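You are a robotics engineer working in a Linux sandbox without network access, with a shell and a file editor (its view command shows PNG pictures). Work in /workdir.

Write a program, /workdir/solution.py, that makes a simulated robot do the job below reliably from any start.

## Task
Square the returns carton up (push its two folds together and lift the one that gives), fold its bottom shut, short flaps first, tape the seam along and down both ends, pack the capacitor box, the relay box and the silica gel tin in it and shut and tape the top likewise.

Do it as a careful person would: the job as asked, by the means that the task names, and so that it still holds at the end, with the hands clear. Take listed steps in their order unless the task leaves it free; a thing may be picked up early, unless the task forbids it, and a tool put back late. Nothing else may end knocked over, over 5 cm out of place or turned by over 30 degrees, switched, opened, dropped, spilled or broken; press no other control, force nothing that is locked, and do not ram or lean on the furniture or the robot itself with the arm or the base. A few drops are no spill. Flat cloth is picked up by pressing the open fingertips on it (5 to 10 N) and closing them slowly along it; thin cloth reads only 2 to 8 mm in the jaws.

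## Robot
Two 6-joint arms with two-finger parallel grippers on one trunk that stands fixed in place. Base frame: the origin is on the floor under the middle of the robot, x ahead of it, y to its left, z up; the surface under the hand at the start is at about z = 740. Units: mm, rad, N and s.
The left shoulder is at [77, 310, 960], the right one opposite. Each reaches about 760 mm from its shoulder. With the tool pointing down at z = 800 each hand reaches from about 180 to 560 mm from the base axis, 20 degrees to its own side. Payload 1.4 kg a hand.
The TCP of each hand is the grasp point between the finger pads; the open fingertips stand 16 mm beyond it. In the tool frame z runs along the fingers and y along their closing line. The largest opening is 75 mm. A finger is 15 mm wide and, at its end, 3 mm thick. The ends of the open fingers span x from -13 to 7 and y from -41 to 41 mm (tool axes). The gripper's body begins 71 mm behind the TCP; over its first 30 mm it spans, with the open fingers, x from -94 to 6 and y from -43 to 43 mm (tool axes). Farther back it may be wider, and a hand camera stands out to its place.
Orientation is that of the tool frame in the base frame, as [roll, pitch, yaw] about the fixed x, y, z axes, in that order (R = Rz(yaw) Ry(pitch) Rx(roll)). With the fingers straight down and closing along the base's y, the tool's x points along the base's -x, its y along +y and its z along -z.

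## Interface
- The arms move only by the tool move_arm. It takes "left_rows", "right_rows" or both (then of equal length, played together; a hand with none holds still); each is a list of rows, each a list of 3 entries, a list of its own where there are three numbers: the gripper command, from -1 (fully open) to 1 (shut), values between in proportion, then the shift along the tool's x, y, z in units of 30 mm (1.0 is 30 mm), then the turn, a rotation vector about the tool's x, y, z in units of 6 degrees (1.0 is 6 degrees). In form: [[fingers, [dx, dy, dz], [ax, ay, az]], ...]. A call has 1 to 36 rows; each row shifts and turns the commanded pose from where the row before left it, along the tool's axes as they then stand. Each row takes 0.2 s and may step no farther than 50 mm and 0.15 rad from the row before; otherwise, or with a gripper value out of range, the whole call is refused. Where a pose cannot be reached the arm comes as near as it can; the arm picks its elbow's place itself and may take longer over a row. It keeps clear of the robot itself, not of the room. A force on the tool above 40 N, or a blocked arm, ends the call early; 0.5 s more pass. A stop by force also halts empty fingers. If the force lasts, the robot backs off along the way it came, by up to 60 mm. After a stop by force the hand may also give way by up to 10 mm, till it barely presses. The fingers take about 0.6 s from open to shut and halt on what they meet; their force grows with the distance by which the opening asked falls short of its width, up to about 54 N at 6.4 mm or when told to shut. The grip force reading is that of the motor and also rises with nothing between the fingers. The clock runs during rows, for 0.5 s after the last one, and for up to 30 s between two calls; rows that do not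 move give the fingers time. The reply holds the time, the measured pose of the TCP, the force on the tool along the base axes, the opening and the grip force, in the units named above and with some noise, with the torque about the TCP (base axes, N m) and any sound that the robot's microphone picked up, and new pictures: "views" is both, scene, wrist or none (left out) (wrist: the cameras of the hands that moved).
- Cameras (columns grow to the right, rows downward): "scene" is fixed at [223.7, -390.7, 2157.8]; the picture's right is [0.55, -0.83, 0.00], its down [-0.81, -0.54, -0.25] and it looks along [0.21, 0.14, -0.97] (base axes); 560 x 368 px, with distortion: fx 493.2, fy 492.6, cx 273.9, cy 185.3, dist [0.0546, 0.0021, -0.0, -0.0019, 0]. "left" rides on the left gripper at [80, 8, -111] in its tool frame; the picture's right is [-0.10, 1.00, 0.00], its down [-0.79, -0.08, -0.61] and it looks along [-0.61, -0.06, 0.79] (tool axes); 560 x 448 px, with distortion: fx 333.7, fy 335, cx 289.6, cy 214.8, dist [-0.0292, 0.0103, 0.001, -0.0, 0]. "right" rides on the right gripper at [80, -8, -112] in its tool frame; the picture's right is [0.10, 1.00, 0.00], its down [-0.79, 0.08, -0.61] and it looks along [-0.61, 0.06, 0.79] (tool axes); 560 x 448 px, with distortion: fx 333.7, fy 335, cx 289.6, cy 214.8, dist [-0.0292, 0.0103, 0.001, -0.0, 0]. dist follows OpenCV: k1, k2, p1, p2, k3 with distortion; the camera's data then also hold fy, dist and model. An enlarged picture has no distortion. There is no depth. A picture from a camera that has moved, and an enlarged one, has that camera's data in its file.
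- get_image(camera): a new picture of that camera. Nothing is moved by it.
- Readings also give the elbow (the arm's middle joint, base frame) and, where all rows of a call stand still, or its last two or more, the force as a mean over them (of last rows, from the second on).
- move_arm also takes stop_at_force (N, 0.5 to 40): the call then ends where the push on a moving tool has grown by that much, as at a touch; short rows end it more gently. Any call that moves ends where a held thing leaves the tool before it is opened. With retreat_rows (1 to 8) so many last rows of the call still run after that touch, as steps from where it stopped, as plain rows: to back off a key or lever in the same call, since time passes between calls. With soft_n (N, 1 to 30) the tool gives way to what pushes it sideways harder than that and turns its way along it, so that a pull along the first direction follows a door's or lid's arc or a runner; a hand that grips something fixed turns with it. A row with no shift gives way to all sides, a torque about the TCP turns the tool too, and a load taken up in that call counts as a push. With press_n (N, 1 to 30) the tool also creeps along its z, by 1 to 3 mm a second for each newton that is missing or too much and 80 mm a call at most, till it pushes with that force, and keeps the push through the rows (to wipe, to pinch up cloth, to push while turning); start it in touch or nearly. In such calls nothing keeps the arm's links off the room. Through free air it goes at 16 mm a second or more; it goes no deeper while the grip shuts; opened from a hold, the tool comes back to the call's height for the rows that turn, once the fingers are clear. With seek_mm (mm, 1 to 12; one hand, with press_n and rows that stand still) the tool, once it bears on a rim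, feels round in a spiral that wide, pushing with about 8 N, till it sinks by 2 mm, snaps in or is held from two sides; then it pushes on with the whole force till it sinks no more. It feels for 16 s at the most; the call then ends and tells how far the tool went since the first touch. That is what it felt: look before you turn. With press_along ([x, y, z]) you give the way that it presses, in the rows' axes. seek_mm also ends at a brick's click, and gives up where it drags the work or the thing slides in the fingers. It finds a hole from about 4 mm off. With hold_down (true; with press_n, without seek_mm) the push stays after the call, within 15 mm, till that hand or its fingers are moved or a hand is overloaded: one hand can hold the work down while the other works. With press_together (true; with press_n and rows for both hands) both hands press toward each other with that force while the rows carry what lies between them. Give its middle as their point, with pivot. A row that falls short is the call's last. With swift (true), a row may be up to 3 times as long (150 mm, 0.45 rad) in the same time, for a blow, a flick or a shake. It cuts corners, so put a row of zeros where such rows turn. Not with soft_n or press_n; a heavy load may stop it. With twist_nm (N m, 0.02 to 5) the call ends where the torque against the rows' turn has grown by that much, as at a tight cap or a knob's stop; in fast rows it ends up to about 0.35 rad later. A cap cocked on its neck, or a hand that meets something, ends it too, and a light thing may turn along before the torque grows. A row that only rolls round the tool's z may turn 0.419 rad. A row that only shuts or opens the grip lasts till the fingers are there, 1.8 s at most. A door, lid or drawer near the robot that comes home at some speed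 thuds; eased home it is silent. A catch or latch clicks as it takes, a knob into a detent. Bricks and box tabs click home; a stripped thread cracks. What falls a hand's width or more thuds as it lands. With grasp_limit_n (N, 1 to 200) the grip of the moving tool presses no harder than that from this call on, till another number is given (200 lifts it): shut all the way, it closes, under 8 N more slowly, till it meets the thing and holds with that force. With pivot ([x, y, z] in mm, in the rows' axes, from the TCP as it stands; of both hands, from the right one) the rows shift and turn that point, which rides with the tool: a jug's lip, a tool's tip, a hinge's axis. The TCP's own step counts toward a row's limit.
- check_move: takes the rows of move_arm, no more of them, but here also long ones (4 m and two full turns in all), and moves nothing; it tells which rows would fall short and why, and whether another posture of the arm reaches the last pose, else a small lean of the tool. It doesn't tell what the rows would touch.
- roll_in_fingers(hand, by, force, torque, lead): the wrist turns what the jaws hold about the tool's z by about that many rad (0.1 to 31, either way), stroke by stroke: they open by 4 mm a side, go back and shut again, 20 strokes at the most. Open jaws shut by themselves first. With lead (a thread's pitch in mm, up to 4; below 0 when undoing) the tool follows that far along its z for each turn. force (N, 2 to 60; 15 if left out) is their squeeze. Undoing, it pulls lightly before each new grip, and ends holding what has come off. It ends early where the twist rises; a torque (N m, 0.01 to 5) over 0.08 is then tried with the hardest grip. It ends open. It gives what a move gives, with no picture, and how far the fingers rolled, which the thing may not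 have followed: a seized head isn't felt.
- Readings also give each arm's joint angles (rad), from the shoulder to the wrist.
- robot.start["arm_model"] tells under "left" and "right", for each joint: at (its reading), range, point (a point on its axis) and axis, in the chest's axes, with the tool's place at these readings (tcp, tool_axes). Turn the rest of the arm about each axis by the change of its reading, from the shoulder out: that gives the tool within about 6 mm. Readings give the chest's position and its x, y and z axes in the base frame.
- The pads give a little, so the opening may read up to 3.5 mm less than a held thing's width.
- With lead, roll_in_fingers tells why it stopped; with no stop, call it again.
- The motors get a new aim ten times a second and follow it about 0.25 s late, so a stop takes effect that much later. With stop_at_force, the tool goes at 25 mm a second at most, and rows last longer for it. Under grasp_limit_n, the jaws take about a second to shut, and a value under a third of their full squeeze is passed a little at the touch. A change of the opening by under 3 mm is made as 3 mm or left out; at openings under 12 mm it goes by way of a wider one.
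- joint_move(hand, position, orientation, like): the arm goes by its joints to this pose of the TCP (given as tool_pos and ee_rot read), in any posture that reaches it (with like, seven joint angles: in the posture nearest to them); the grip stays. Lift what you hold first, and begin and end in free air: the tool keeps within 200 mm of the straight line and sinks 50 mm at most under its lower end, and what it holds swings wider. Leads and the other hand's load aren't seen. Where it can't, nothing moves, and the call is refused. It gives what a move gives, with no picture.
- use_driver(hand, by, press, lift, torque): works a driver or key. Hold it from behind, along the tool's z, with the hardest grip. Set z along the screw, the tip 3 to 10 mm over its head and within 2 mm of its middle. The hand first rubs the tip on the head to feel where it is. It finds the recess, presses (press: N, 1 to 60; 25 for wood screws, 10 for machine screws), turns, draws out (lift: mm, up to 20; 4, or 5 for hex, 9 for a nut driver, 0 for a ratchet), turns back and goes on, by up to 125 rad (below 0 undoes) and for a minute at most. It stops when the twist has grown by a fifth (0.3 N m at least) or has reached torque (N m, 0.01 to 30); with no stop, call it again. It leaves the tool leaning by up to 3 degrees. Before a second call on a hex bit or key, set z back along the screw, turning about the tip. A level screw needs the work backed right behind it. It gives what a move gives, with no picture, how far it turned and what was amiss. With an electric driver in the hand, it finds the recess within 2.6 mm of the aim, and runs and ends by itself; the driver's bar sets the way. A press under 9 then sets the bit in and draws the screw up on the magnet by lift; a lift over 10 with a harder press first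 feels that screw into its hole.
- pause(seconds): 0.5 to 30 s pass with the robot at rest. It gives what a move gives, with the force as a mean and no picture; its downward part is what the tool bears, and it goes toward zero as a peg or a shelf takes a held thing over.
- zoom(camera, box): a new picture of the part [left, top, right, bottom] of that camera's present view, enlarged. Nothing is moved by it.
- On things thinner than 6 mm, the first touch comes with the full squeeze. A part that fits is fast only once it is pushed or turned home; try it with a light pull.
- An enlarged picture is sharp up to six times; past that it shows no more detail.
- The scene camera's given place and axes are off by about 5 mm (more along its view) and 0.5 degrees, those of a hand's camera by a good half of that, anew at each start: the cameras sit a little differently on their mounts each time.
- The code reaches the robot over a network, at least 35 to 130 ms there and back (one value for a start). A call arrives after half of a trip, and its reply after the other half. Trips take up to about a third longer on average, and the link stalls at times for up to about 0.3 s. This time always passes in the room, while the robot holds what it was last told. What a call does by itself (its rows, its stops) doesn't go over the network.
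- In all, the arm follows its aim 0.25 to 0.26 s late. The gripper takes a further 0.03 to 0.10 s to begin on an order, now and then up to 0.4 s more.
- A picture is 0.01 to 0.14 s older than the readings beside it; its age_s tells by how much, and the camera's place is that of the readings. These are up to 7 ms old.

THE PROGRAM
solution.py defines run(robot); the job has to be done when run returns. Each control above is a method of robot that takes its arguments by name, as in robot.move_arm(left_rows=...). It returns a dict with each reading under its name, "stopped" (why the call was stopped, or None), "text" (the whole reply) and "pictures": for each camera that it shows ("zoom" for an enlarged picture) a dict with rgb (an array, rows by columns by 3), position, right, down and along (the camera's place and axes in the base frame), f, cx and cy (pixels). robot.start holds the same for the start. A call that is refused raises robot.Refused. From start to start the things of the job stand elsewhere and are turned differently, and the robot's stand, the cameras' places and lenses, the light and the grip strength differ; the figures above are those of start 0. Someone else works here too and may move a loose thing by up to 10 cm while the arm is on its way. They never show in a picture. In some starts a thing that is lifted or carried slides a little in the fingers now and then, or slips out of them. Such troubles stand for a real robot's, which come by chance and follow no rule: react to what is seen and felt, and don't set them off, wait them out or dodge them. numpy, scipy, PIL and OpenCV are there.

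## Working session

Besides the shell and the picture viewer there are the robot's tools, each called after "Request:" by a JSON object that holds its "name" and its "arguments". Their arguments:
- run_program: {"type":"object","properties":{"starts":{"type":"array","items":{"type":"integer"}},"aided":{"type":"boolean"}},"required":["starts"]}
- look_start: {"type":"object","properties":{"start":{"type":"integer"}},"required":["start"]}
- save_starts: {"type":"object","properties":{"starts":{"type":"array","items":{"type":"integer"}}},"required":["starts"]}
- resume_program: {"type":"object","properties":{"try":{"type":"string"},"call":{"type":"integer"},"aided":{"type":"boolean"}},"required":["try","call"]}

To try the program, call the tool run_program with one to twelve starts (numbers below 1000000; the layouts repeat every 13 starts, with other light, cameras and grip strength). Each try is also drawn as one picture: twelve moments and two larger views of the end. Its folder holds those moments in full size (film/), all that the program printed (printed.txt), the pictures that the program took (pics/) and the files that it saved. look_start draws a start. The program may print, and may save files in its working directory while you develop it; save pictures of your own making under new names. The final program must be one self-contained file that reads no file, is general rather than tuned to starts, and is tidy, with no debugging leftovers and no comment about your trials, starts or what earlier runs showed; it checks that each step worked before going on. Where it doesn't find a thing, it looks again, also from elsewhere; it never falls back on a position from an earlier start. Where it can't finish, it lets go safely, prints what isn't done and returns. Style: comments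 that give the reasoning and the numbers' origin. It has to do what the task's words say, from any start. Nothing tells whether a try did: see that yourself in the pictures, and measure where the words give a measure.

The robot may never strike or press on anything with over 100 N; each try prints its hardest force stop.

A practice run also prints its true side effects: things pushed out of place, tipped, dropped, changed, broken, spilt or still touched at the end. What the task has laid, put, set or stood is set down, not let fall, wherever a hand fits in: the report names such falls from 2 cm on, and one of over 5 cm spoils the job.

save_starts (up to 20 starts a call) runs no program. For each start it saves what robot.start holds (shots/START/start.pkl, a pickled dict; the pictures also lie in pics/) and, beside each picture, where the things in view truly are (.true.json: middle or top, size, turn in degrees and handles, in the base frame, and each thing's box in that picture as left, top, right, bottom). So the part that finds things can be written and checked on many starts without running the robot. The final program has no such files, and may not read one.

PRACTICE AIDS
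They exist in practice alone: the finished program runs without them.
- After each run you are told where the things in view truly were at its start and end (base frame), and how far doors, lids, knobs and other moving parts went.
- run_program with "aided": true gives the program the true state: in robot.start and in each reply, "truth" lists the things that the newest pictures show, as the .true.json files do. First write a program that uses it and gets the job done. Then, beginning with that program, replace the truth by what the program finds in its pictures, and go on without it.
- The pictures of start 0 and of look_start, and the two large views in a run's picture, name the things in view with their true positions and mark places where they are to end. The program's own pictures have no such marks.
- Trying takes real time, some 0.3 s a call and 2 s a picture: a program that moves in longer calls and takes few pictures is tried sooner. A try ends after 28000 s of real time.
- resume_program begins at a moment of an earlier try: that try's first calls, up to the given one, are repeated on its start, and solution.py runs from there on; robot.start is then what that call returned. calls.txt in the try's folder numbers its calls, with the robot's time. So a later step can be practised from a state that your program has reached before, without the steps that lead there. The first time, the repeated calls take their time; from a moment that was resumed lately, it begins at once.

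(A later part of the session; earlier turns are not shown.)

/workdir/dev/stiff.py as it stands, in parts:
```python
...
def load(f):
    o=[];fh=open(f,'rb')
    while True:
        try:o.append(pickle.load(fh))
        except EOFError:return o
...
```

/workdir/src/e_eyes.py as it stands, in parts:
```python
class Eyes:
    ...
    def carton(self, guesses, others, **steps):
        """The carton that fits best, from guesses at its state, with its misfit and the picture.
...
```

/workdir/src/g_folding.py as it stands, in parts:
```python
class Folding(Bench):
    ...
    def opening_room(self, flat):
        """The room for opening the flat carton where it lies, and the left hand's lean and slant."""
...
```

```bash
cd /workdir; export OMP_NUM_THREADS=1; for s in 52 53 54 55 56 57 59 60 61 62 63 64; do echo $s $(sed -n '/^== 2/,/^== 3/p' /tmp/mock$s/out.txt | grep grip | cut -c1-90); done; cat > /tmp/t1.py <<'E'
import sys; sys.path.insert(0,'/workdir/dev')
from dbg import *
job=pickle.load(open('runs/079_start53/ck_1.pkl','rb'))[0];print(job.table.near,job.gun.centre)
for yaw in (-8,2,12,20,30):
    print(yaw)
    for y in range(-340,-179,20):print(y,[int(job.opening_room(job.carton.but(x=x,y=y,yaw=yaw))[0]) for x in range(360,541,20)])
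E
python3 /tmp/t1.py | paste - - - - - - - - - - | sed 's/, /,/g' | tr '\t' '\n' | pr -5 -t -w 210; sed -n '/^== 1/,/^Trying/p' /tmp/mock60/out.txt
```

```text
52 grip right (-30, -30, 1) 17.976948196676943 [ 450. -190. 876.]
53 grip right (0, 0, 1) 29.711375500624428 [ 450. -190. 876.]
54 grip right (-30, -30, 1) 17.976948196676943 [ 450. -190. 876.]
55 grip right (-30, -30, 1) 17.976948196676943 [ 450. -190. 876.]
56 grip right (0, -30, 1) 1.7650074004668141 [ 436. -225. 876.]
57 grip right (0, -15, 1) 22.846963992745714 [ 450. -190. 876.]
59 grip right (0, -15, 1) 17.392864222744777 [ 450. -190. 876.]
60 grip right (-30, -30, 1) 17.976948196676943 [ 450. -190. 876.]
61 grip left (30, -60, -1) 12.44247323030029 [ 450. -190. 876.]
62 grip right (0, 0, 1) 22.71278036761235 [ 450. -190. 876.]
63 grip right (-30, -30, 1) 17.976948196676943 [ 450. -190. 876.]
64 grip right (0, -15, 1) 22.846963992745714 [ 450. -190. 876.]
192.0 [ 378.1 -548.   769. ]		  -340 [-38,-42,-51,-63,-64,-45,-29,-25,-26 -300 [-30,-43,-43,-27,-12,-6,-6,-6,-11,-1 -260 [0,-11,-1,11,10,14,14,4,-5,-14]	-220 [-56,-56,-36,-16,-8,-1,-1,-4,-14,-10
-8					  -320 [-27,-42,-51,-63,-59,-39,-20,-8,-9,- -280 [-28,-27,-25,-16,0,9,0,7,3,-6]	      -240 [-31,-15,-8,-3,0,6,14,6,-2,-12]	-200 [-56,-56,-36,-16,-8,-1,-6,-6,-13,-10
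-340 [-37,-40,-42,-43,-51,-63,-63,-44,-24 -300 [-16,-28,-36,-50,-48,-33,-16,5,0,4]  -260 [-10,-6,-4,0,5,19,23,15,5,-3]	      -220 [-31,-17,-14,-7,-13,-7,2,6,0,-10]	-180 [-56,-56,-36,-16,-10,-6,-14,-14,-12,
-320 [-22,-20,-24,-39,-48,-61,-57,-38,-20 -280 [-13,-28,-28,-33,-33,-22,-2,13,17,8] -240 [-14,-11,-6,-1,7,7,13,14,8,-1]	      -200 [-31,-17,-14,-8,-15,-13,-8,-2,0,-9]	
-300 [-2,0,-15,-28,-33,-47,-47,-30,-13,8] -260 [-9,-18,-15,-16,-16,-4,2,18,20,11]   -220 [-14,-11,-15,-11,-4,-1,4,5,3,0]      -180 [-31,-14,-16,-16,-15,-13,-8,-1,1,-7] 
-280 [12,-7,-12,-28,-28,-30,-29,-19,0,15] -240 [-2,0,0,7,8,10,16,16,18,13]	    -200 [-17,-11,-15,-10,-6,-1,4,3,0,-7]     30					
-260 [14,-3,-8,-16,-13,-12,-12,-2,5,16]	  -220 [-15,0,0,1,1,-2,0,11,14,16]	    -180 [-17,-17,-19,-9,-5,0,0,-9,-9,-10]    -340 [-28,-25,-33,-42,-45,-49,-37,-21,-2, 
-240 [10,6,0,0,6,9,12,16,16,17]		  -200 [-15,-9,-3,0,-8,-9,-14,-5,5,9]	    20					      -320 [-19,-9,-17,-28,-35,-45,-28,-11,-25, 
-220 [7,0,2,0,10,12,15,20,17,11]	  -180 [-14,-7,-3,0,-9,-12,-14,-14,-10,0]   -340 [-67,-50,-32,-32,-36,-39,-44,-50,-32 -300 [-6,-5,-6,-12,-19,-29,-17,-2,-22,-6] 
-200 [1,0,-9,-12,-5,4,6,10,9,-1]	  12					    -320 [-57,-41,-24,-14,-21,-25,-32,-38,-25 -280 [-56,-1,-2,-6,-6,-10,-3,-10,-20,-6]	
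-180 [-1,0,-9,-14,-14,-11,-1,1,2,-4]	  -340 [-53,-67,-63,-43,-29,-28,-37,-41,-41 -300 [-39,-30,-13,-6,-6,-9,-14,-22,-14,0] -260 [-56,-56,0,-16,3,10,1,-8,-18,-8]	
2					  -320 [-45,-58,-55,-37,-19,-14,-21,-25,-28 -280 [-20,-13,-2,0,-2,-5,-1,-2,0,-17]     -240 [-56,-56,-36,-16,-6,2,3,-6,-16,-14]	
== 1 open the carton call=15 t=23 real=0 cpu=0
  land:94 STOP t=32 | l [443 -90 734] e=[0 0 0] F=[1 0 0] w=3.0
   land left 734
  land:94 STOP t=36 | r [ 432 -547  738] e=[0 0 0] F=[-3  4  0] w=3.0
   land right 738
  lift_fold:79 t=41 | l [ 430 -108  743] e=[-1  0  0] F=[1 0 0] w=3.0 | r [ 437 -472  734] e=[2 0 0] F=[-3  4  0] w=3.0
  swing:69 t=46 | l [ 410 -135  755] e=[-1  0  0] F=[1 0 0] w=3.0 | r [ 438 -418  755] e=[1 0 0] F=[-3  4  0] w=3.0
  swing:69 t=51 | l [ 377 -176  778] e=[-1  0 -1] F=[1 0 0] w=3.0 | r [ 438 -380  759] e=[1 0 0] F=[-3  4  0] w=3.0
  swing:69 t=55 | l [ 368 -182  777] e=[-1  0 -1] F=[1 0 0] w=3.0 | r [ 437 -416  838] e=[1 0 0] F=[-3  4  0] w=3.0
  swing:69 t=57 | l [ 360 -185  775] e=[-1  0 -1] F=[1 0 0] w=3.0 | r [ 438 -382  874] e=[ 1 -1  0] F=[-3  4  0] w=3.0
  swing:69 t=59 | l [ 354 -185  771] e=[-1  0 -1] F=[1 0 0] w=3.0 | r [ 440 -345  893] e=[ 0 -1  1] F=[-3  4  0] w=3.0
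  swing:69 t=60 | l [ 348 -184  766] e=[-1  0 -1] F=[1 0 0] w=3.0 | r [ 441 -302  901] e=[ 0 -1  1] F=[-3  4  0] w=3.0
  swing:69 t=62 | l [ 342 -182  760] e=[-1  0 -1] F=[1 0 0] w=3.0 | r [ 442 -258  897] e=[ 0 -1  1] F=[-3  4  0] w=3.0
  swing:69 t=64 | l [ 337 -180  755] e=[-1  1 -1] F=[1 0 0] w=3.0 | r [ 443 -217  881] e=[ 0 -1  1] F=[-3  4  0] w=3.0
  swing:69 t=66 | l [ 331 -178  750] e=[-1  1 -1] F=[1 0 0] w=3.0 | r [ 442 -276  900] e=[ 0 -1  1] F=[-3  4  0] w=3.0
  swing:69 t=69 | l [ 325 -177  745] e=[-1  1 -1] F=[1 0 0] w=3.0 | r [ 440 -334  896] e=[ 0 -1  1] F=[-3  4  0] w=3.0
  lift_fold:90 t=71 | l [ 326 -157  770] e=[-1  1 -1] F=[1 0 0] w=3.0 | r [ 438 -404  906] e=[ 1 -1  0] F=[-3  4  0] w=3.0
Trying to open the carton: no clear way for the left arm.
== 10 pack the relay box call=217 t=486 real=134 cpu=21
  look t=490 C(446,-200,y4,p90,s90)
   grip (0, 25, -12) [44.  45.4 21.7 12.4  0.1  0.1]
   grip 20 (0, -15, 0) [330. 140. 780.] 30 (180, -15, 0)
  take_good:51 t=494 | l [482  98 796] e=[0 0 0] F=[1 0 0]
  land:94 STOP t=501 | l [482  98 757] e=[0 0 0] F=[1 0 0]
   land left 757
  take_good:56 t=503 | l [482  98 774] e=[0 0 0] F=[1 0 0]
  take_good:57 t=505 | l [482  98 774] e=[0 0 0] F=[1 0 0] w=3.0
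  take_good:59 t=507 | l [482  98 829] e=[0 0 0] F=[1 0 0] w=3.0
  put_good:70 t=515 | l [331 141 781] e=[0 0 0] F=[1 0 0] w=3.0
  land:94 STOP t=521 | l [331 141 752] e=[0 0 0] F=[1 0 0] w=3.0
   land left 752
WARN hits left -12 ball 36 row 0 of 1
  put_good:74 t=522 | l [331 141 752] e=[0 0 0] F=[1 0 0] w=58.0
  put_good:77 t=524 | l [331 141 826] e=[0 0 0] F=[1 0 0] w=58.0
  take_good:51 t=535 | r [338 145 797] e=[0 0 0] F=[-3  4  0]
  land:94 STOP t=542 | r [338 145 758] e=[0 0 0] F=[-3  4  0]
   land right 758
  take_good:56 t=543 | r [338 145 775] e=[0 0 0] F=[-3  4  0]
  take_good:57 t=545 | r [338 145 775] e=[0 0 0] F=[-3  4  0] w=3.0
  take_good:59 t=547 | r [338 145 830] e=[0 0 0] F=[-3  4  0] w=3.0
  pack:130 STOP t=555 | r [ 445 -148  906] e=[0 0 0] F=[-3  4  0] w=3.0
  pack:131 t=559 | r [ 485 -146  823] e=[0 0 0] F=[-3  4  0] w=3.0
  put_good:70 t=560 | r [ 485 -146  788] e=[0 0 0] F=[-3  4  0] w=3.0
  land:94 STOP t=566 | r [ 485 -146  759] e=[0 0 0] F=[-3  4  0] w=3.0
   land right 759
WARN hits right -7 ball 36 row 0 of 1
  put_good:74 t=567 | r [ 485 -146  759] e=[0 0 0] F=[-3  4  0] w=58.0
  put_good:77 t=572 | r [ 445 -148  978] e=[0 0 0] F=[-3  4  0] w=58.0
== 11 pack the silica gel tin call=249 t=572 real=137 cpu=22
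  look t=576 C(446,-200,y4,p90,s90)
   grip (180, 30, 12) [21.  30.2 26.1 18.4  0.5  0.4]
  take_good:51 t=582 | r [415  72 811] e=[0 0 0] F=[-3  4  0]
  land:94 STOP t=588 | r [415  72 772] e=[0 0 0] F=[-3  4  0]
   land right 772
  take_good:56 t=590 | r [415  72 789] e=[0 0 0] F=[-3  4  0]
  take_good:57 t=592 | r [415  72 789] e=[0 0 0] F=[-3  4  0] w=3.0
  take_good:59 t=594 | r [415  72 844] e=[0 0 0] F=[-3  4  0] w=3.0
  pack:130 STOP t=602 | r [ 454 -268  918] e=[0 0 0] F=[-3  4  0] w=3.0
  pack:131 t=605 | r [ 442 -269  835] e=[0 0 0] F=[-3  4  0] w=3.0
  put_good:70 t=607 | r [ 442 -269  800] e=[0 0 0] F=[-3  4  0] w=3.0
  land:94 STOP t=612 | r [ 442 -269  771] e=[0 0 0] F=[-3  4  0] w=3.0
   land right 771
WARN hits right -2 ball 36 row 0 of 1
  put_good:74 t=613 | r [ 442 -269  771] e=[0 0 0] F=[-3  4  0] w=62.0
  put_good:77 t=618 | r [ 454 -268  990] e=[0 0 0] F=[-3  4  0] w=62.0
== 12 fold the top's short flaps call=266 t=618 real=138 cpu=23
   grip {'left': array([ 0., 10., 30.]), 'right': array([ 0., 10., 30.])} {'left': array([60., 20., 30.]), 'right': array([60., 10., 30.])} [14, 15]
  fold_short_flaps:223 t=630 | l [ 442 -139  815] e=[0 0 0] F=[1 0 0] w=3.0 | r [ 450 -261  815] e=[0 0 0] F=[-3  4  0] w=3.0
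  fold_short_flaps:225 t=633 | l [ 441 -125  895] e=[0 0 0] F=[1 0 0] w=3.0 | r [ 451 -275  895] e=[0 0 0] F=[-3  4  0] w=3.0
  look t=636 C(446,-200,y4,p90,s90)
== 13 fold the top's far flap call=272 t=636 real=140 cpu=24
  take_flaps:103 t=641 | l [ 526 -107  906] e=[0 0 0] F=[1 0 0] w=56.25
  take_flaps:104 t=643 | l [ 526 -107  906] e=[0 0 0] F=[1 0 0] w=3.0
  fold_long_flap:257 t=649 | r [ 421 -139  828] e=[0 0 0] F=[-3  4  0] w=3.0
  bend:241 t=652 | l [ 480 -110  886] e=[0 0 0] F=[1 0 0] w=3.0
  fold_long_flap:260 t=654 | r [ 421 -139  885] e=[0 0 0] F=[-3  4  0] w=3.0
  bend:241 t=655 | l [ 471 -111  873] e=[0 0 0] F=[1 0 0] w=3.0
  fold_long_flap:268 t=663 | r [ 488 -233  871] e=[0 0 0] F=[-3  4  0] w=3.0
  leave_flaps:113 t=664 | l [ 471 -111  873] e=[0 0 0] F=[1 0 0] w=18.75
  leave_flaps:114 t=665 | l [453 -57 881] e=[0 0 0] F=[1 0 0] w=18.75
  fold_long_flap:270 t=668 | r [ 481 -238  837] e=[0 0 0] F=[-3  4  0] w=3.0
  fold_long_flap:272 t=670 | r [ 488 -232  916] e=[0 0 0] F=[-3  4  0] w=3.0
  look t=674 C(446,-200,y4,p90,s90)
== 14 fold the top's near flap call=288 t=674 real=141 cpu=24
  take_flaps:103 t=679 | l [ 353 -120  906] e=[0 0 0] F=[1 0 0] w=56.25
  take_flaps:104 t=680 | l [ 353 -120  906] e=[0 0 0] F=[1 0 0] w=3.0
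  bend:241 t=684 | l [ 399 -116  886] e=[0 0 0] F=[1 0 0] w=3.0
  bend:241 t=685 | l [ 408 -116  873] e=[0 0 0] F=[1 0 0] w=3.0
  fold_long_flap:268 t=690 | r [ 408 -238  871] e=[0 0 0] F=[-3  4  0] w=3.0
  leave_flaps:113 t=691 | l [ 408 -116  873] e=[0 0 0] F=[1 0 0] w=18.75
  leave_flaps:114 t=693 | l [418 -59 881] e=[0 0 0] F=[1 0 0] w=18.75
  fold_long_flap:270 t=695 | r [ 402 -244  839] e=[0 0 0] F=[-3  4  0] w=3.0
  fold_long_flap:272 t=697 | r [ 409 -238  916] e=[0 0 0] F=[-3  4  0] w=3.0
  look t=701 C(446,-200,y4,p90,s90)
== 15 tape the top call=301 t=701 real=141 cpu=24
  shove C(450,-180,y39,p90,s90) -> C(450,-180,y39,p90,s90) [(array([-124.,    0.,   68.]), array([ 0.8,  0. , -0.6])), (array([124.,   0.,  68.]), array([-0.6,  0.7, -0.4]))]
  slide:185 t=706 | l [434 -85 817] e=[0 0 0] F=[1 0 0] w=3.0 | r [ 447 -307  817] e=[0 0 0] F=[-3  4  0] w=3.0
  slide:190 t=707 | l [434 -85 817] e=[0 0 0] F=[1 0 0] w=3.0 | r [ 447 -307  817] e=[0 0 0] F=[-3  4  0] w=3.0
  slide:190 t=709 | l [422 -82 817] e=[0 0 0] F=[1 0 0] w=3.0 | r [ 463 -302  817] e=[0 0 0] F=[-3  4  0] w=3.0
  slide:190 t=710 | l [410 -82 817] e=[0 0 0] F=[1 0 0] w=3.0 | r [ 479 -295  817] e=[0 0 0] F=[-3  4  0] w=3.0
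  slide:190 t=711 | l [397 -83 818] e=[0 0 0] F=[1 0 0] w=3.0 | r [ 494 -287  816] e=[0 0 0] F=[-3  4  0] w=3.0
  slide:190 t=712 | l [384 -86 818] e=[0 0 0] F=[1 0 0] w=3.0 | r [ 508 -276  815] e=[0 0 0] F=[-3  4  0] w=3.0
  slide:190 t=714 | l [372 -90 818] e=[0 0 0] F=[1 0 0] w=3.0 | r [ 521 -264  815] e=[0 0 0] F=[-3  4  0] w=3.0
  slide:190 t=715 | l [369 -91 817] e=[0 0 0] F=[1 0 0] w=3.0 | r [ 521 -262  816] e=[0 0 0] F=[-3  4  0] w=3.0
  slide:199 t=716 | l [368 -91 817] e=[0 0 0] F=[1 0 0] w=3.0 | r [ 521 -262  817] e=[0 0 0] F=[-3  4  0] w=3.0
  slide:203 t=717 | l [351 -69 817] e=[0 0 0] F=[1 0 0] w=3.0 | r [ 539 -283  817] e=[0 0 0] F=[-3  4  0] w=3.0
  look t=721 C(450,-180,y39,p90,s90)
  tape:68 t=730 | l [ 401 -120  801] e=[0 0 0] F=[1 0 0]
  take_gun:13 t=737 | r [ 404 -587  751] e=[0 0 0] F=[-3  4  0] w=60.0
  take_gun:14 t=738 | r [ 404 -587  751] e=[0 0 0] F=[-3  4  0] w=3.0
  take_gun:16 t=739 | r [ 404 -587  779] e=[0 0 0] F=[-3  4  0] w=3.0
       [172 -64  -8] short [ -5.  -9. -13.] F [-5.  1.  4.] trim [0. 0. 0.] err [0. 0. 0.] 0
       [146 -64  -8] short [-1. -0.  1.] F [-5.  1.  4.] trim [ -5.  -9. -13.] err [0. 9. 0.] 0
       [136 -64  -8] short [ 58.   6. -10.] F [-5.  1.  4.] trim [ -5.  -9. -13.] err [0. 9. 0.] 0
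       [136 -62  -8] short [58.  1. -5.] F [-5.  1.  4.] trim [ -5.  -5. -18.] err [0. 9. 0.] 0
       [136 -50  -8] short [60. -0. -5.] F [-5.  1.  4.] trim [ -5.  -4. -21.] err [0. 9. 0.] 0
       [136 -38  -8] short [60. -0. -3.] F [-5.  1.  4.] trim [ -5.  -4. -23.] err [0. 9. 0.] 0
       [136 -26  -8] short [60.  0. -1.] F [-5.  1.  4.] trim [ -5.  -4. -25.] err [0. 9. 0.] 0
       [136 -14  -8] short [60.  0. -1.] F [-5.  1.  4.] trim [ -5.  -4. -25.] err [0. 9. 0.] 0
       [136  -3  -8] short [60.  0. -1.] F [-5.  1.  4.] trim [ -5.  -4. -25.] err [0. 9. 0.] 0
       [110  22   0] short [12. -7. -1.] F [-5.  1.  4.] trim [ -5.  -4. -13.] err [0. 9. 0.] 0
       [110  12   2] short [11. -3.  5.] F [-5.  1.  4.] trim [ -5.  -4. -13.] err [0. 9. 0.] 0
       [110  12   2] short [6. 2. 9.] F [-5.  1.  4.] trim [  1.  -7. -13.] err [0. 9. 0.] 0
       [90 12  8] short [5. 0. 9.] F [-5.  1.  4.] trim [  3.  -5. -13.] err [0. 9. 0.] 0
       [68 12  8] short [ 3. -0.  9.] F [-5.  1.  4.] trim [  6.  -4. -13.] err [0. 9. 0.] 0
       [46 12  8] short [ 1. -0.  9.] F [-5.  1.  4.] trim [  8.  -4. -13.] err [0. 9. 0.] 0
       [25 12  8] short [ 1. -0.  9.] F [-5.  1.  4.] trim [  8.  -5. -13.] err [0. 9. 0.] 0
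       [25 12  8] short [-20.  -0.   7.] F [-5.  1.  4.] trim [  9.  -5. -13.] err [0. 9. 0.] 0
  roll_tape:144 t=773 | l [ 401 -120  871] e=[0 0 0] F=[1 0 0]
  roll_tape:145 t=774 | l [ 401 -120  871] e=[0 0 0] F=[1 0 0] w=3.0
  roll_tape:146 t=779 | l [455 -55 813] e=[0 0 0] F=[1 0 0] w=3.0
       [ 0. 12. 12.] short [12. -0.  9.] F [-5.  1.  4.] trim [ -2.  -5. -13.] err [0. 9. 0.] 0
       [-25.  12.  21.] short [10. -2. 11.] F [-5.  1.  4.] trim [  4.  -5. -13.] err [0. 9. 0.] 0
       [-50.  12.  30.] short [ 8. -2. 13.] F [-5.  1.  4.] trim [  9.  -7. -13.] err [0. 9. 0.] 0
       [-72.  12.  38.] short [ 7. -2. 15.] F [-5.  1.  4.] trim [ 13.  -8. -13.] err [0. 9. 0.] 0
       [-94.  12.  46.] short [ 5. -1. 18.] F [-5.  1.  4.] trim [ 16. -10. -13.] err [0. 9. 0.] 0
       [-112.   12.   52.] short [ 3. -0. 22.] F [-5.  1.  4.] trim [ 19. -11. -13.] err [0. 9. 0.] 0
       [-126   12   52] short [ 2.  0. 22.] F [-5.  1.  4.] trim [ 21. -11. -13.] err [0. 9. 0.] 0
       [-142   -8   52] short [4. 7. 4.] F [-5.  1.  4.] trim [ -5. -11. -13.] err [14.  9.  0.] 0
       [-136   -8   52] short [-27.  26. -13.] F [-5.  1.  4.] trim [ -5. -11. -13.] err [14.  9.  0.] 0
       [-136  -10   52] short [-27.   5.  -7.] F [-5.  1.  4.] trim [ -5.  10. -20.] err [14.  9.  0.] 0
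       [-136  -22   52] short [-27.   1.  -3.] F [-5.  1.  4.] trim [ -5.  14. -23.] err [14.  9.  0.] 0
       [-136  -34   52] short [-27.   0.  -2.] F [-5.  1.  4.] trim [ -5.  14. -25.] err [14.  9.  0.] 0
       [-136  -46   52] short [-32.   4.  -5.] F [-5.  1.  4.] trim [ -5.  14. -25.] err [14.  9.  0.] 0
       [-136  -58   52] short [-32.   1.  -4.] F [-5.  1.  4.] trim [ -5.  17. -25.] err [14.  9.  0.] 0
       [-136  -66   52] short [-32.   0.  -4.] F [-5.  1.  4.] trim [ -5.  18. -25.] err [14.  9.  0.] 0
       [-205   50   22] short [ 3. -4. -3.] F [-5.  1.  4.] trim [ -5.  -9. -13.] err [14.  9.  0.] 0
  roll_tape:161 t=812 | l [454 -80 901] e=[0 0 0] F=[1 0 0] w=3.0
       [190  45  12] short [-8. -3. -5.] F [-5.  1.  4.] trim [ -5.  -9. -13.] err [14.  9.  0.] 0
WARN hits right -3 ball 40 row 6 of 7
  put_gun:24 t=827 | r [ 404 -587  748] e=[0 0 0] F=[-3  4  0] w=3.0
WARN hits right -3 ball 40 row 0 of 1
  put_gun:25 t=828 | r [ 404 -587  748] e=[0 0 0] F=[-3  4  0] w=60.0
  put_gun:28 t=829 | r [ 404 -587  821] e=[0 0 0] F=[-3  4  0] w=60.0
  look t=829 C(450,-180,y39,p90,s90)
      taped 1.0 [1, 1]
== 16 put the tape gun back call=368 t=839 real=144 cpu=26
  take_gun:13 t=843 | r [ 410 -580  755] e=[0 0 0] F=[-3  4  0] w=60.0
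  take_gun:14 t=844 | r [ 410 -580  755] e=[0 0 0] F=[-3  4  0] w=3.0
  take_gun:16 t=846 | r [ 410 -580  783] e=[0 0 0] F=[-3  4  0] w=3.0
  carry_gun:42 t=849 | r [ 418 -674  783] e=[0 0 0] F=[-3  4  0] w=3.0
WARN hits right -3 ball 40 row 6 of 7
  put_gun:24 t=851 | r [ 418 -674  752] e=[0 0 0] F=[-3  4  0] w=3.0
WARN hits right -3 ball 40 row 0 of 1
  put_gun:25 t=852 | r [ 418 -674  752] e=[0 0 0] F=[-3  4  0] w=60.0
  put_gun:28 t=853 | r [ 418 -674  825] e=[0 0 0] F=[-3  4  0] w=60.0
      home [ 465.2 -648.8  769. ] 9.064730834740674 [ 465.2 -648.8  769. ] 9.064730834740674
  back_off:29 t=854 | l [300  20 867] e=[0 0 0] F=[1 0 0]
  back_off:30 STOP t=855 | l [300  20 867] e=[0 0 0] F=[1 0 0]
  back_off:29 t=856 | r [ 418 -674  825] e=[0 0 0] F=[-3  4  0] w=60.0
  back_off:30 STOP t=857 | r [ 418 -674  825] e=[0 0 0] F=[-3  4  0] w=60.0
DONE
END t=857
```

```bash
cd /workdir; ls; wc -l src/*.py; cat solution.py; ls dev; ls runs | tail -15
```

```text
dev
pics
runs
shots
solution.py
src
start0
v001_fit.jpg
v001_fit.pkl
v002_fit.jpg
v002_fit.pkl
v003_fit.jpg
v003_fit.pkl
v004_fit.jpg
v004_fit.pkl
   177 src/a_geometry.py
   204 src/b_motion.py
   181 src/c_things.py
   335 src/d_pictures.py
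   167 src/e_eyes.py
   221 src/f_job.py
   336 src/g_folding.py
   166 src/h_taping.py
   133 src/i_packing.py
    82 src/j_job.py
  2002 total
import sys; sys.path.insert(0,'/workdir/dev')
from har import *
def run(robot):
    WATCH.update(['lift_fold','swing','twist','fold_short_flaps','fold_long_flap','tape','tip_over','put_good','take_good']);go(robot)
__pycache__
ck.py
dbg.py
feas.py
geo.py
gn.py
har.py
kin.py
lay.py
lib.py
log.sh
maps.py
mock.py
mocks.sh
mont.py
o.sh
resume.txt
show.sh
sq.py
st.py
steps.py
stiff.py
sub.py
sum.py
tp.py
trace.py
up.py
var
077_start51
078_start6
079_start52
079_start53
079_start54
079_start55
079_start56
079_start57
079_start59
079_start60
079_start61
079_start62
079_start63
079_start64
080_start54
```

```bash
cd /workdir; cat src/a_geometry.py src/b_motion.py
```

```text
import contextlib
import functools
import itertools
import re

import cv2
import numpy as np
from scipy.optimize import least_squares, minimize
from scipy.spatial.transform import Rotation

# ----------------------------------------------------------------------------- geometry
# Lengths are in mm, forces in N. Joint angles are in rad, all other angles in degrees.
X, Y, Z = np.eye(3)
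DEG = np.pi / 180
HANDS = ("left", "right")
SIDE = {"left": 1, "right": -1}
OTHER = {"left": "right", "right": "left"}
TABLE_Z = 740.0


def vec(*a):
    return np.array(a, float)


def unit(v):
    return v / np.linalg.norm(v)


def turn(axis, rad):
    """Rotation matrices about a unit axis, for one angle or an array of them."""
    k = np.array([[0, -axis[2], axis[1]], [axis[2], 0, -axis[0]], [-axis[1], axis[0], 0]])
    a = np.asarray(rad, float)[..., None, None]
    return np.eye(3) + np.sin(a) * k + (1 - np.cos(a)) * (k @ k)


def rotvec(R):
    return Rotation.from_matrix(R).as_rotvec()


def wrap(degrees, period=360):
    return (degrees + period / 2) % period - period / 2


def stack(poses):
    """Poses (position, orientation) as one array of positions and one of orientations."""
    return [np.array(part) for part in zip(*poses)]


def down(heading=0.0, lean=0.0, side=0.0, roll=0.0):
    """Tool orientation. From straight down, the fingertips lean ahead along the heading and
    then to its left (side); roll turns the hand about its fingers."""
    straight = np.diag([-1.0, 1.0, -1.0])
    return turn(Z, heading * DEG) @ turn(X, side * DEG) @ turn(Y, -lean * DEG) @ straight @ turn(Z, roll * DEG)


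# ----------------------------------------------------------------------------- the arms
# Link lengths and joint ranges are those of robot.start["arm_model"], written as a base
# yaw, three pitch joints, a wrist yaw and a wrist roll.
UPPER, FORE, WRIST = 264.0, vec(245, 0, 60), 74.0
FLANGE_TO_TCP = vec(44, 0, 166.3)
TOOL_AHEAD = np.array([[0, 0, 1], [0, 1, 0], [-1, 0, 0]], float)
LOW = vec(-2.58, -1.536, 0.035, -1.536, -1.536, -2.059)
HIGH = vec(2.58, 2.059, 3.054, 1.536, 1.536, 2.059)
# Joint stiffness in N m/rad, from the lag of the tool behind its command under known pushes.
STIFFNESS = vec(280, 350, 350, 30, 11.5, 9)
FINGERTIP = vec(-3, 0, 16)


def shoulder(hand):
    return vec(60, 300 * SIDE[hand], 960)


def forward(hand, q):
    """Joint angles (..., 6) -> TCP, tool axes, a point on each joint's axis, those axes."""
    R1 = turn(Z, q[..., 0])
    p2 = shoulder(hand) + R1 @ vec(20, 0, 0)
    R2 = R1 @ turn(Y, q[..., 1])
    p3 = p2 + R2 @ (UPPER * Z)
    R3 = R2 @ turn(Y, q[..., 2] - np.pi / 2)
    p4 = p3 + R3 @ FORE
    R4 = R3 @ turn(Y, q[..., 3])
    p5 = p4 + R4 @ (WRIST * X)
    R5 = R4 @ turn(Z, q[..., 4])
    R = R5 @ turn(X, q[..., 5]) @ TOOL_AHEAD
    points = [shoulder(hand), p2, p3, p4, p5, p5]
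    return p5 + R @ FLANGE_TO_TCP, R, points, [Z, R1 @ Y, R1 @ Y, R1 @ Y, R4 @ Z, R5 @ X]


def inverse(hand, p, R):
    """Poses -> joint angles (elbow up) and the margin: rad left to the nearest joint stop,
    or, in units of 200 mm, the spare reach or the wrist's distance from the arm's own base.
    Below 0 the pose is out of reach."""
    w = p - R @ FLANGE_TO_TCP - shoulder(hand)
    base = np.arctan2(w[..., 1], w[..., 0])
    M = turn(Z, -base) @ R @ TOOL_AHEAD.T
    pitch = np.arctan2(-M[..., 2, 0], M[..., 0, 0])
    yaw = np.arcsin(np.clip(M[..., 1, 0], -1, 1))
    roll = np.arctan2(-M[..., 1, 2], M[..., 1, 1])
    x = np.hypot(w[..., 0], w[..., 1]) - WRIST * np.cos(pitch) - 20
    z = w[..., 2] + WRIST * np.sin(pitch)
    reach, fore = np.hypot(x, z), np.linalg.norm(FORE)
    bend = np.arccos(np.clip((reach ** 2 - UPPER ** 2 - fore ** 2) / (2 * UPPER * fore), -1, 1))
    lift = np.arctan2(x, z) - np.arctan2(fore * np.sin(bend), UPPER + fore * np.cos(bend))
    elbow = bend + np.arctan2(FORE[2], FORE[0])
    q = np.stack([base, lift, elbow, wrap(pitch - lift - elbow + np.pi / 2, 2 * np.pi), yaw, roll], -1)
    return q, np.minimum(np.minimum(q - LOW, HIGH - q).min(-1), np.minimum(UPPER + fore - 8 - reach, x - 60) / 200)


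def place(hand, R, point, where, force=None, weights=()):
    """The command that brings a point of the tool to a place. It lies so far beyond that the
    soft joints push with `force` there and bear the weights ((tool point, N), ...)."""
    p = where - R @ point
    loads = [(p + R @ at, newtons * Z) for at, newtons in weights] + ([] if force is None else [(where, force)])
    if not loads:
        return p, R
    q = inverse(hand, p, R)[0]
    points, axes = forward(hand, q)[2:]
    torque = sum((np.cross(axes, (at - np.array(points)) / 1000) @ f for at, f in loads))
    return forward(hand, q + torque / STIFFNESS)[:2]


def tip(hand, R, where, force=None):
    return place(hand, R, FINGERTIP, where, force)


# ----------------------------------------------------------------------------- clearances
# The hand as balls (x, y, z, radius in the tool frame), from its given spans and from how
# its fingers and camera look in the pictures. The first four of a finger are its tip.
FINGER_BALLS = vec([-7, 1.5, 12, 4], [2, 1.5, 12, 4], [-14, 3, -6, 6], [0, 3, -6, 6], [-26, 5, -28, 8],
                   [-3, 7, -28, 9], [-50, 9, -50, 10], [-25, 10, -52, 13], [-5, 11, -52, 13], [-80, 10, -62, 12])
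BODY_BALLS = vec(*[[x, y, -78, 14] for x in (-80, -44, -8) for y in (-32, 0, 32)],
                 *[[-44, 0, z, 31] for z in (-105, -135, -165)],
                 [-80, 0, -100, 18], [15, 0, -120, 9], [45, 0, -120, 9])
FINGERTIP_BALLS = [0, 1, 2, 3, 10, 11, 12, 13]
# (from joint, to joint, share of the way, radius) along wrist, forearm and upper arm
LINK_BALLS = ([(4, 3, t, 37) for t in (0.5, 1)] + [(3, 2, t, 38) for t in (0.2, 0.4, 0.6, 0.8)]
              + [(3, 2, 1, 48)] + [(2, 1, t, 44) for t in (0.3, 0.6, 0.9)])


def hand_balls(hand, grip):
    finger = FINGER_BALLS + vec(0, 18.75 * (1 - grip), 0, 0)
    return np.vstack([finger, finger * vec(1, -1, 1, 1), BODY_BALLS, [84, 8 * SIDE[hand], -117, 22]])


def arm_balls(hand, q, tool_balls):
    """Centres (..., n, 3) and radii of the balls that stand for an arm with its hand."""
    p, R, joints, axes = forward(hand, q)
    tool = p[..., None, :] + tool_balls[:, :3] @ np.swapaxes(R, -1, -2)
    links = [joints[a] + (joints[b] - joints[a]) * t for a, b, t, _ in LINK_BALLS]
    motor = [joints[4] + axes[4] * out for out in (35, 62)]  # the wrist's yaw motor stands out by 90 mm
    radii = np.r_[tool_balls[:, 3], [r for *_, r in LINK_BALLS], 33, 33]
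    return np.concatenate([tool, np.stack(links + motor, -2)], -2), radii


def box(centre, size, R=np.eye(3)):
    return np.array(centre, float), np.array(size, float) / 2, R


def box_gaps(balls, boxes):
    """For each ball, its distance from the nearest box (below 0: how deep it is inside)."""
    centres, radii = balls
    gaps = np.full(centres.shape[:-1], 1e3)
    for centre, half, R in boxes:
        d = np.abs((centres - centre) @ R) - half
        gaps = np.minimum(gaps, np.linalg.norm(np.maximum(d, 0), axis=-1) + np.minimum(d.max(-1), 0))
    return gaps - radii


def ball_gap(a, b):
    d = np.linalg.norm(a[0][..., :, None, :] - b[0][..., None, :, :], axis=-1)
    return (d - a[1][:, None] - b[1]).min((-1, -2))


# The table; the robot's crossbar, as far out as check_move refuses the hand's camera; its mast;
# and the next table to the left, on which a heat sealer stands with its arm raised.
FIXED = [box((500, 0, TABLE_Z - 100), (3000, 3000, 200)), box((48, 0, 755), (236, 860, 210)),
         box((-35, 0, 1300), (70, 70, 900)), box((720, 990, TABLE_Z), (1000, 1000, 500))]


# ----------------------------------------------------------------------------- motion
NOTHING = np.zeros((0, 4))


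class Trouble(Exception):
    """A step did not work out."""


class Arms:
    """Moves the two arms, and keeps track of the commanded poses that rows start from."""

    def __init__(self, robot):
        self.robot = robot
        self.reading = robot.start
        self.command = {h: self.pose(h) for h in HANDS}
        self.grip = {h: float(np.clip(1 - self.width(h) / 37.5, -1, 1)) for h in HANDS}
        self.load = dict.fromkeys(HANDS, NOTHING)  # balls of what a hand carries
        self.unsure = set()  # hands whose commanded pose is known only roughly
        self.sounds = []
        self.random = np.random.default_rng(0)

    def pose(self, hand):
        R = Rotation.from_euler("xyz", self.reading[hand + "_ee_rot"]).as_matrix()
        return vec(*self.reading[hand + "_tool_pos"]), R

    def point(self, hand, point=FINGERTIP):
        p, R = self.pose(hand)
        return p + R @ point

    def force(self, hand):
        return vec(*self.reading[hand + "_wrist_force"])

    def width(self, hand):
        return self.reading[hand + "_grip_width"]

    def joints(self, hand):
        return inverse(hand, *self.command[hand])[0]

    def balls(self, hand, q=None, grip=None):
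        tool = np.vstack([hand_balls(hand, self.grip[hand] if grip is None else grip), self.load[hand]])
        return arm_balls(hand, self.joints(hand) if q is None else q, tool)

    def play(self, paths, settle=1, **options):
        """Runs paths (hand: one pose a row) together. Returns whether they ran to their end."""
        count = max(len(path) for path in paths.values()) + settle
        paths = {h: list(path) + [path[-1]] * (count - len(path)) for h, path in paths.items()}
        for first in range(0, count, 36):
            rows = {}
            for hand, path in paths.items():
                rows[hand + "_rows"] = []
                for p, R in path[first:first + 36]:
                    p0, R0 = self.command[hand]
                    rows[hand + "_rows"].append([self.grip[hand], (R0.T @ (p - p0) / 30).tolist(),
                                                 (rotvec(R0.T @ R) / (6 * DEG)).tolist()])
                    self.command[hand] = p, R
            self.reading = self.robot.move_arm(**rows, **options)
            self.sounds += re.findall("rip|snap|thud", str(self.reading.get("heard")))
            if self.reading["stopped"] or "out of reach" in self.reading["text"]:
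                # The robot takes its command back to about where the tool has got to.
                self.command.update({hand: self.pose(hand) for hand in paths})
                self.unsure.update(paths)
                return False
        return True

    def move(self, *stations, step=20.0, swing=0.1, settle=1, **options):
        """Straight lines through stations ({hand: pose}); the hands reach each one together.
        step (mm) and swing (rad) are the most that a row of 0.2 s covers."""
        paths = {h: [self.command[h]] for h in stations[0]}
        for station in stations:
            legs = {h: (p - paths[h][-1][0], rotvec(paths[h][-1][1].T @ R)) for h, (p, R) in station.items()}
            n = int(max(max(np.linalg.norm(d) / step, np.linalg.norm(w) / swing) for d, w in legs.values())) + 1
            for hand, (d, w) in legs.items():
                p, R = paths[hand][-1]
                paths[hand] += [(p + d * i / n, R @ Rotation.from_rotvec(w * i / n).as_matrix())
                                for i in range(1, n + 1)]
        return self.play({h: path[1:] for h, path in paths.items()}, settle, **options)

    def wait(self, seconds):
        self.reading = self.robot.pause(seconds=seconds)

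    def shifted(self, hand, by):
        p, R = self.command[hand]
        return p + by, R

    def fingers(self, grips, rows=3, **options):
        self.grip.update(grips)
        self.play({h: [self.command[h]] for h in grips}, rows - 1, **options)

    def land(self, hand, drop=50, force=6):
        """Lowers a hand until it meets something, and gives its fingertips' height as it is read."""
        p, R = self.command[hand]
        self.move({hand: (p - drop * Z, R)}, step=2.5, stop_at_force=force)
        self.command[hand] = vec(p[0], p[1], self.command[hand][0][2]), R  # a touch leaves it on its line
        return self.point(hand)[2]

    def room(self, hand, p, R, boxes, grip=None, other=None):
        """How comfortable poses are, in mm: the least of the clearance (the fingertips, which
        are to touch things, aside) and the reach margin, with 0.01 rad counted as 1 mm."""
        q, spare = inverse(hand, p, R)
        room, within = 100 * spare, spare > 0
        if within.any():
            balls = self.balls(hand, q[within], grip)
            gaps = np.delete(box_gaps(balls, boxes + FIXED), FINGERTIP_BALLS, -1).min(-1)
            room[within] = np.minimum(room[within], gaps if other is None else np.minimum(gaps, ball_gap(balls, other) - 10))
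        return room

    def least_room(self, hand, poses, boxes, grip=None, other=None):
        return self.room(hand, *stack(poses), boxes, grip, other).min()

    def easiest(self, hand, options, poses, boxes, grip=None, enough=10.0):
        """The first of the options whose poses leave enough room, or else the one that leaves most."""
        return max(options, key=lambda option: min(enough, self.least_room(hand, poses(option), boxes, grip)))

    def route(self, hand, goal, other, boxes, margin):
        """Joint angles of a way to `goal` that keeps clear of the boxes and the other arm's balls:
        direct if it can be, else by a two-tree random search, then shortened."""
        start = self.joints(hand)

        def clearance(q):
            balls, spare = self.balls(hand, q), inverse(hand, *forward(hand, q)[:2])[1]
            return np.min([box_gaps(balls, boxes + FIXED).min(-1), ball_gap(balls, other) - 10, 1000 * spare], 0)

        ends = [(forward(hand, q)[0], clearance(q) - 2) for q in (start, goal)]

        def free(a, b):
            q = np.linspace(a, b, 2 + int(np.abs(b - a).max() / 0.035))
            p = forward(hand, q)[0]
            # Near its ends the way may be as tight as those ends are.
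            need = np.min([c + 0.2 * np.linalg.norm(p - e, axis=1) for e, c in ends], 0)
            return bool((clearance(q) >= np.minimum(need, margin)).all())

        trees = [[(start, None)], [(goal, None)]]
        way = [start, goal] if free(start, goal) else None
        for trial in range(1500):
            if way:
                break
            tree, far = trees[trial % 2], trees[1 - trial % 2]
            middle = start + (goal - start) * self.random.random()
            aim = np.clip(middle + self.random.normal(size=6) * vec(0.3, 0.4, 0.5, 0.6, 0.5, 0.5) * (1 + trial / 500),
                          LOW + 0.1, HIGH - vec(0.1, 0.1, 0.5, 0.1, 0.2, 0.1))
            aim[2], aim[4] = max(aim[2], 0.45), max(aim[4], -1.33)
            near = min(tree, key=lambda node: np.abs(node[0] - aim).sum())
            aim = near[0] + (aim - near[0]) * min(1.0, self.random.uniform(0.1, 0.7) / np.abs(aim - near[0]).max())
            if not free(near[0], aim):
                continue
            tree.append((aim, near))
            meet = min(far, key=lambda node: np.abs(node[0] - aim).sum())
            if free(aim, meet[0]):
                halves = []
                for node in (tree[-1], meet):
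                    halves.append([])
                    while node:
                        halves[-1].append(node[0])
                        node = node[1]
                way = (halves[0][::-1] + halves[1])[::-1 if trial % 2 else 1]
        if not way:
            raise Trouble("no clear way for the %s arm" % hand)
        for _ in range(30 if len(way) > 2 else 0):
            i, j = sorted(self.random.choice(len(way) - 1, 2, replace=False))
            a = way[i] + (way[i + 1] - way[i]) * self.random.random()
            b = way[j] + (way[j + 1] - way[j]) * self.random.random()
            if free(a, b):
                way = way[:i + 1] + [a, b] + way[j + 1:]
        return way

    def reset(self, hand):
        """Rows are steps, so an error in the commanded pose would last. A move by joints sets it anew."""
        p, R = self.command[hand]
        self.unsure.remove(hand)
        with contextlib.suppress(self.robot.Refused):
            self.reading = self.robot.joint_move(hand=hand, position=p.tolist(), like=list(self.reading[hand + "_joint angles"]),
                                                 orientation=Rotation.from_matrix(R).as_euler("xyz").tolist())

    def travel(self, goals, boxes, grips=None, margin=22.0, step=42.0):
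        """Takes hands through free air to their goal poses, one after the other, or together
        where their ways allow it. The grips change before the hands set off."""
        ways, ends = {}, {}
        for hand, goal in goals.items():
            ends[hand], spare = inverse(hand, *goal)
            if spare < 0:
                raise Trouble("a pose is out of the %s arm's reach" % hand)
        for hand in self.unsure & set(goals):
            self.reset(hand)
        wait = 2 * any(self.grip[hand] != grip for hand, grip in (grips or {}).items())
        self.grip.update(grips or {})
        # A hand whose goal is still taken up by the other arm goes second.
        for hand in sorted(goals, key=lambda h: -ball_gap(self.balls(h, ends[h]), self.balls(OTHER[h]))):
            other = OTHER[hand]
            way = self.route(hand, ends[hand], self.balls(other, ends[other] if ways else None), boxes, margin)
            fine = np.vstack([np.linspace(a, b, 2 + int(np.abs(b - a).max() / 0.004)) for a, b in zip(way, way[1:])])
            ps, Rs = forward(hand, fine)[:2]
            length = np.maximum(np.linalg.norm(np.diff(ps, axis=0), axis=1) / step,
                                np.linalg.norm(rotvec(np.swapaxes(Rs[:-1], 1, 2) @ Rs[1:]), axis=1) / 0.125)
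            length = np.r_[0, np.cumsum(length)]
            marks = np.linspace(0, length[-1], 2 + int(length[-1]))[1:]
            ways[hand] = np.vstack([fine[[0] * wait], fine[np.searchsorted(length, marks[:-1])], ends[hand]])
        count = max(len(q) for q in ways.values())
        both = [self.balls(h, q[np.minimum(np.arange(count), len(q) - 1)]) for h, q in ways.items()]
        together = len(both) == 2 and ball_gap(*both).min() > 40
        for group in [list(ways)] if together else [[h] for h in ways]:
            if not self.play({h: list(zip(*forward(h, ways[h])[:2])) for h in group}):
                raise Trouble("an arm was stopped on its way")
```

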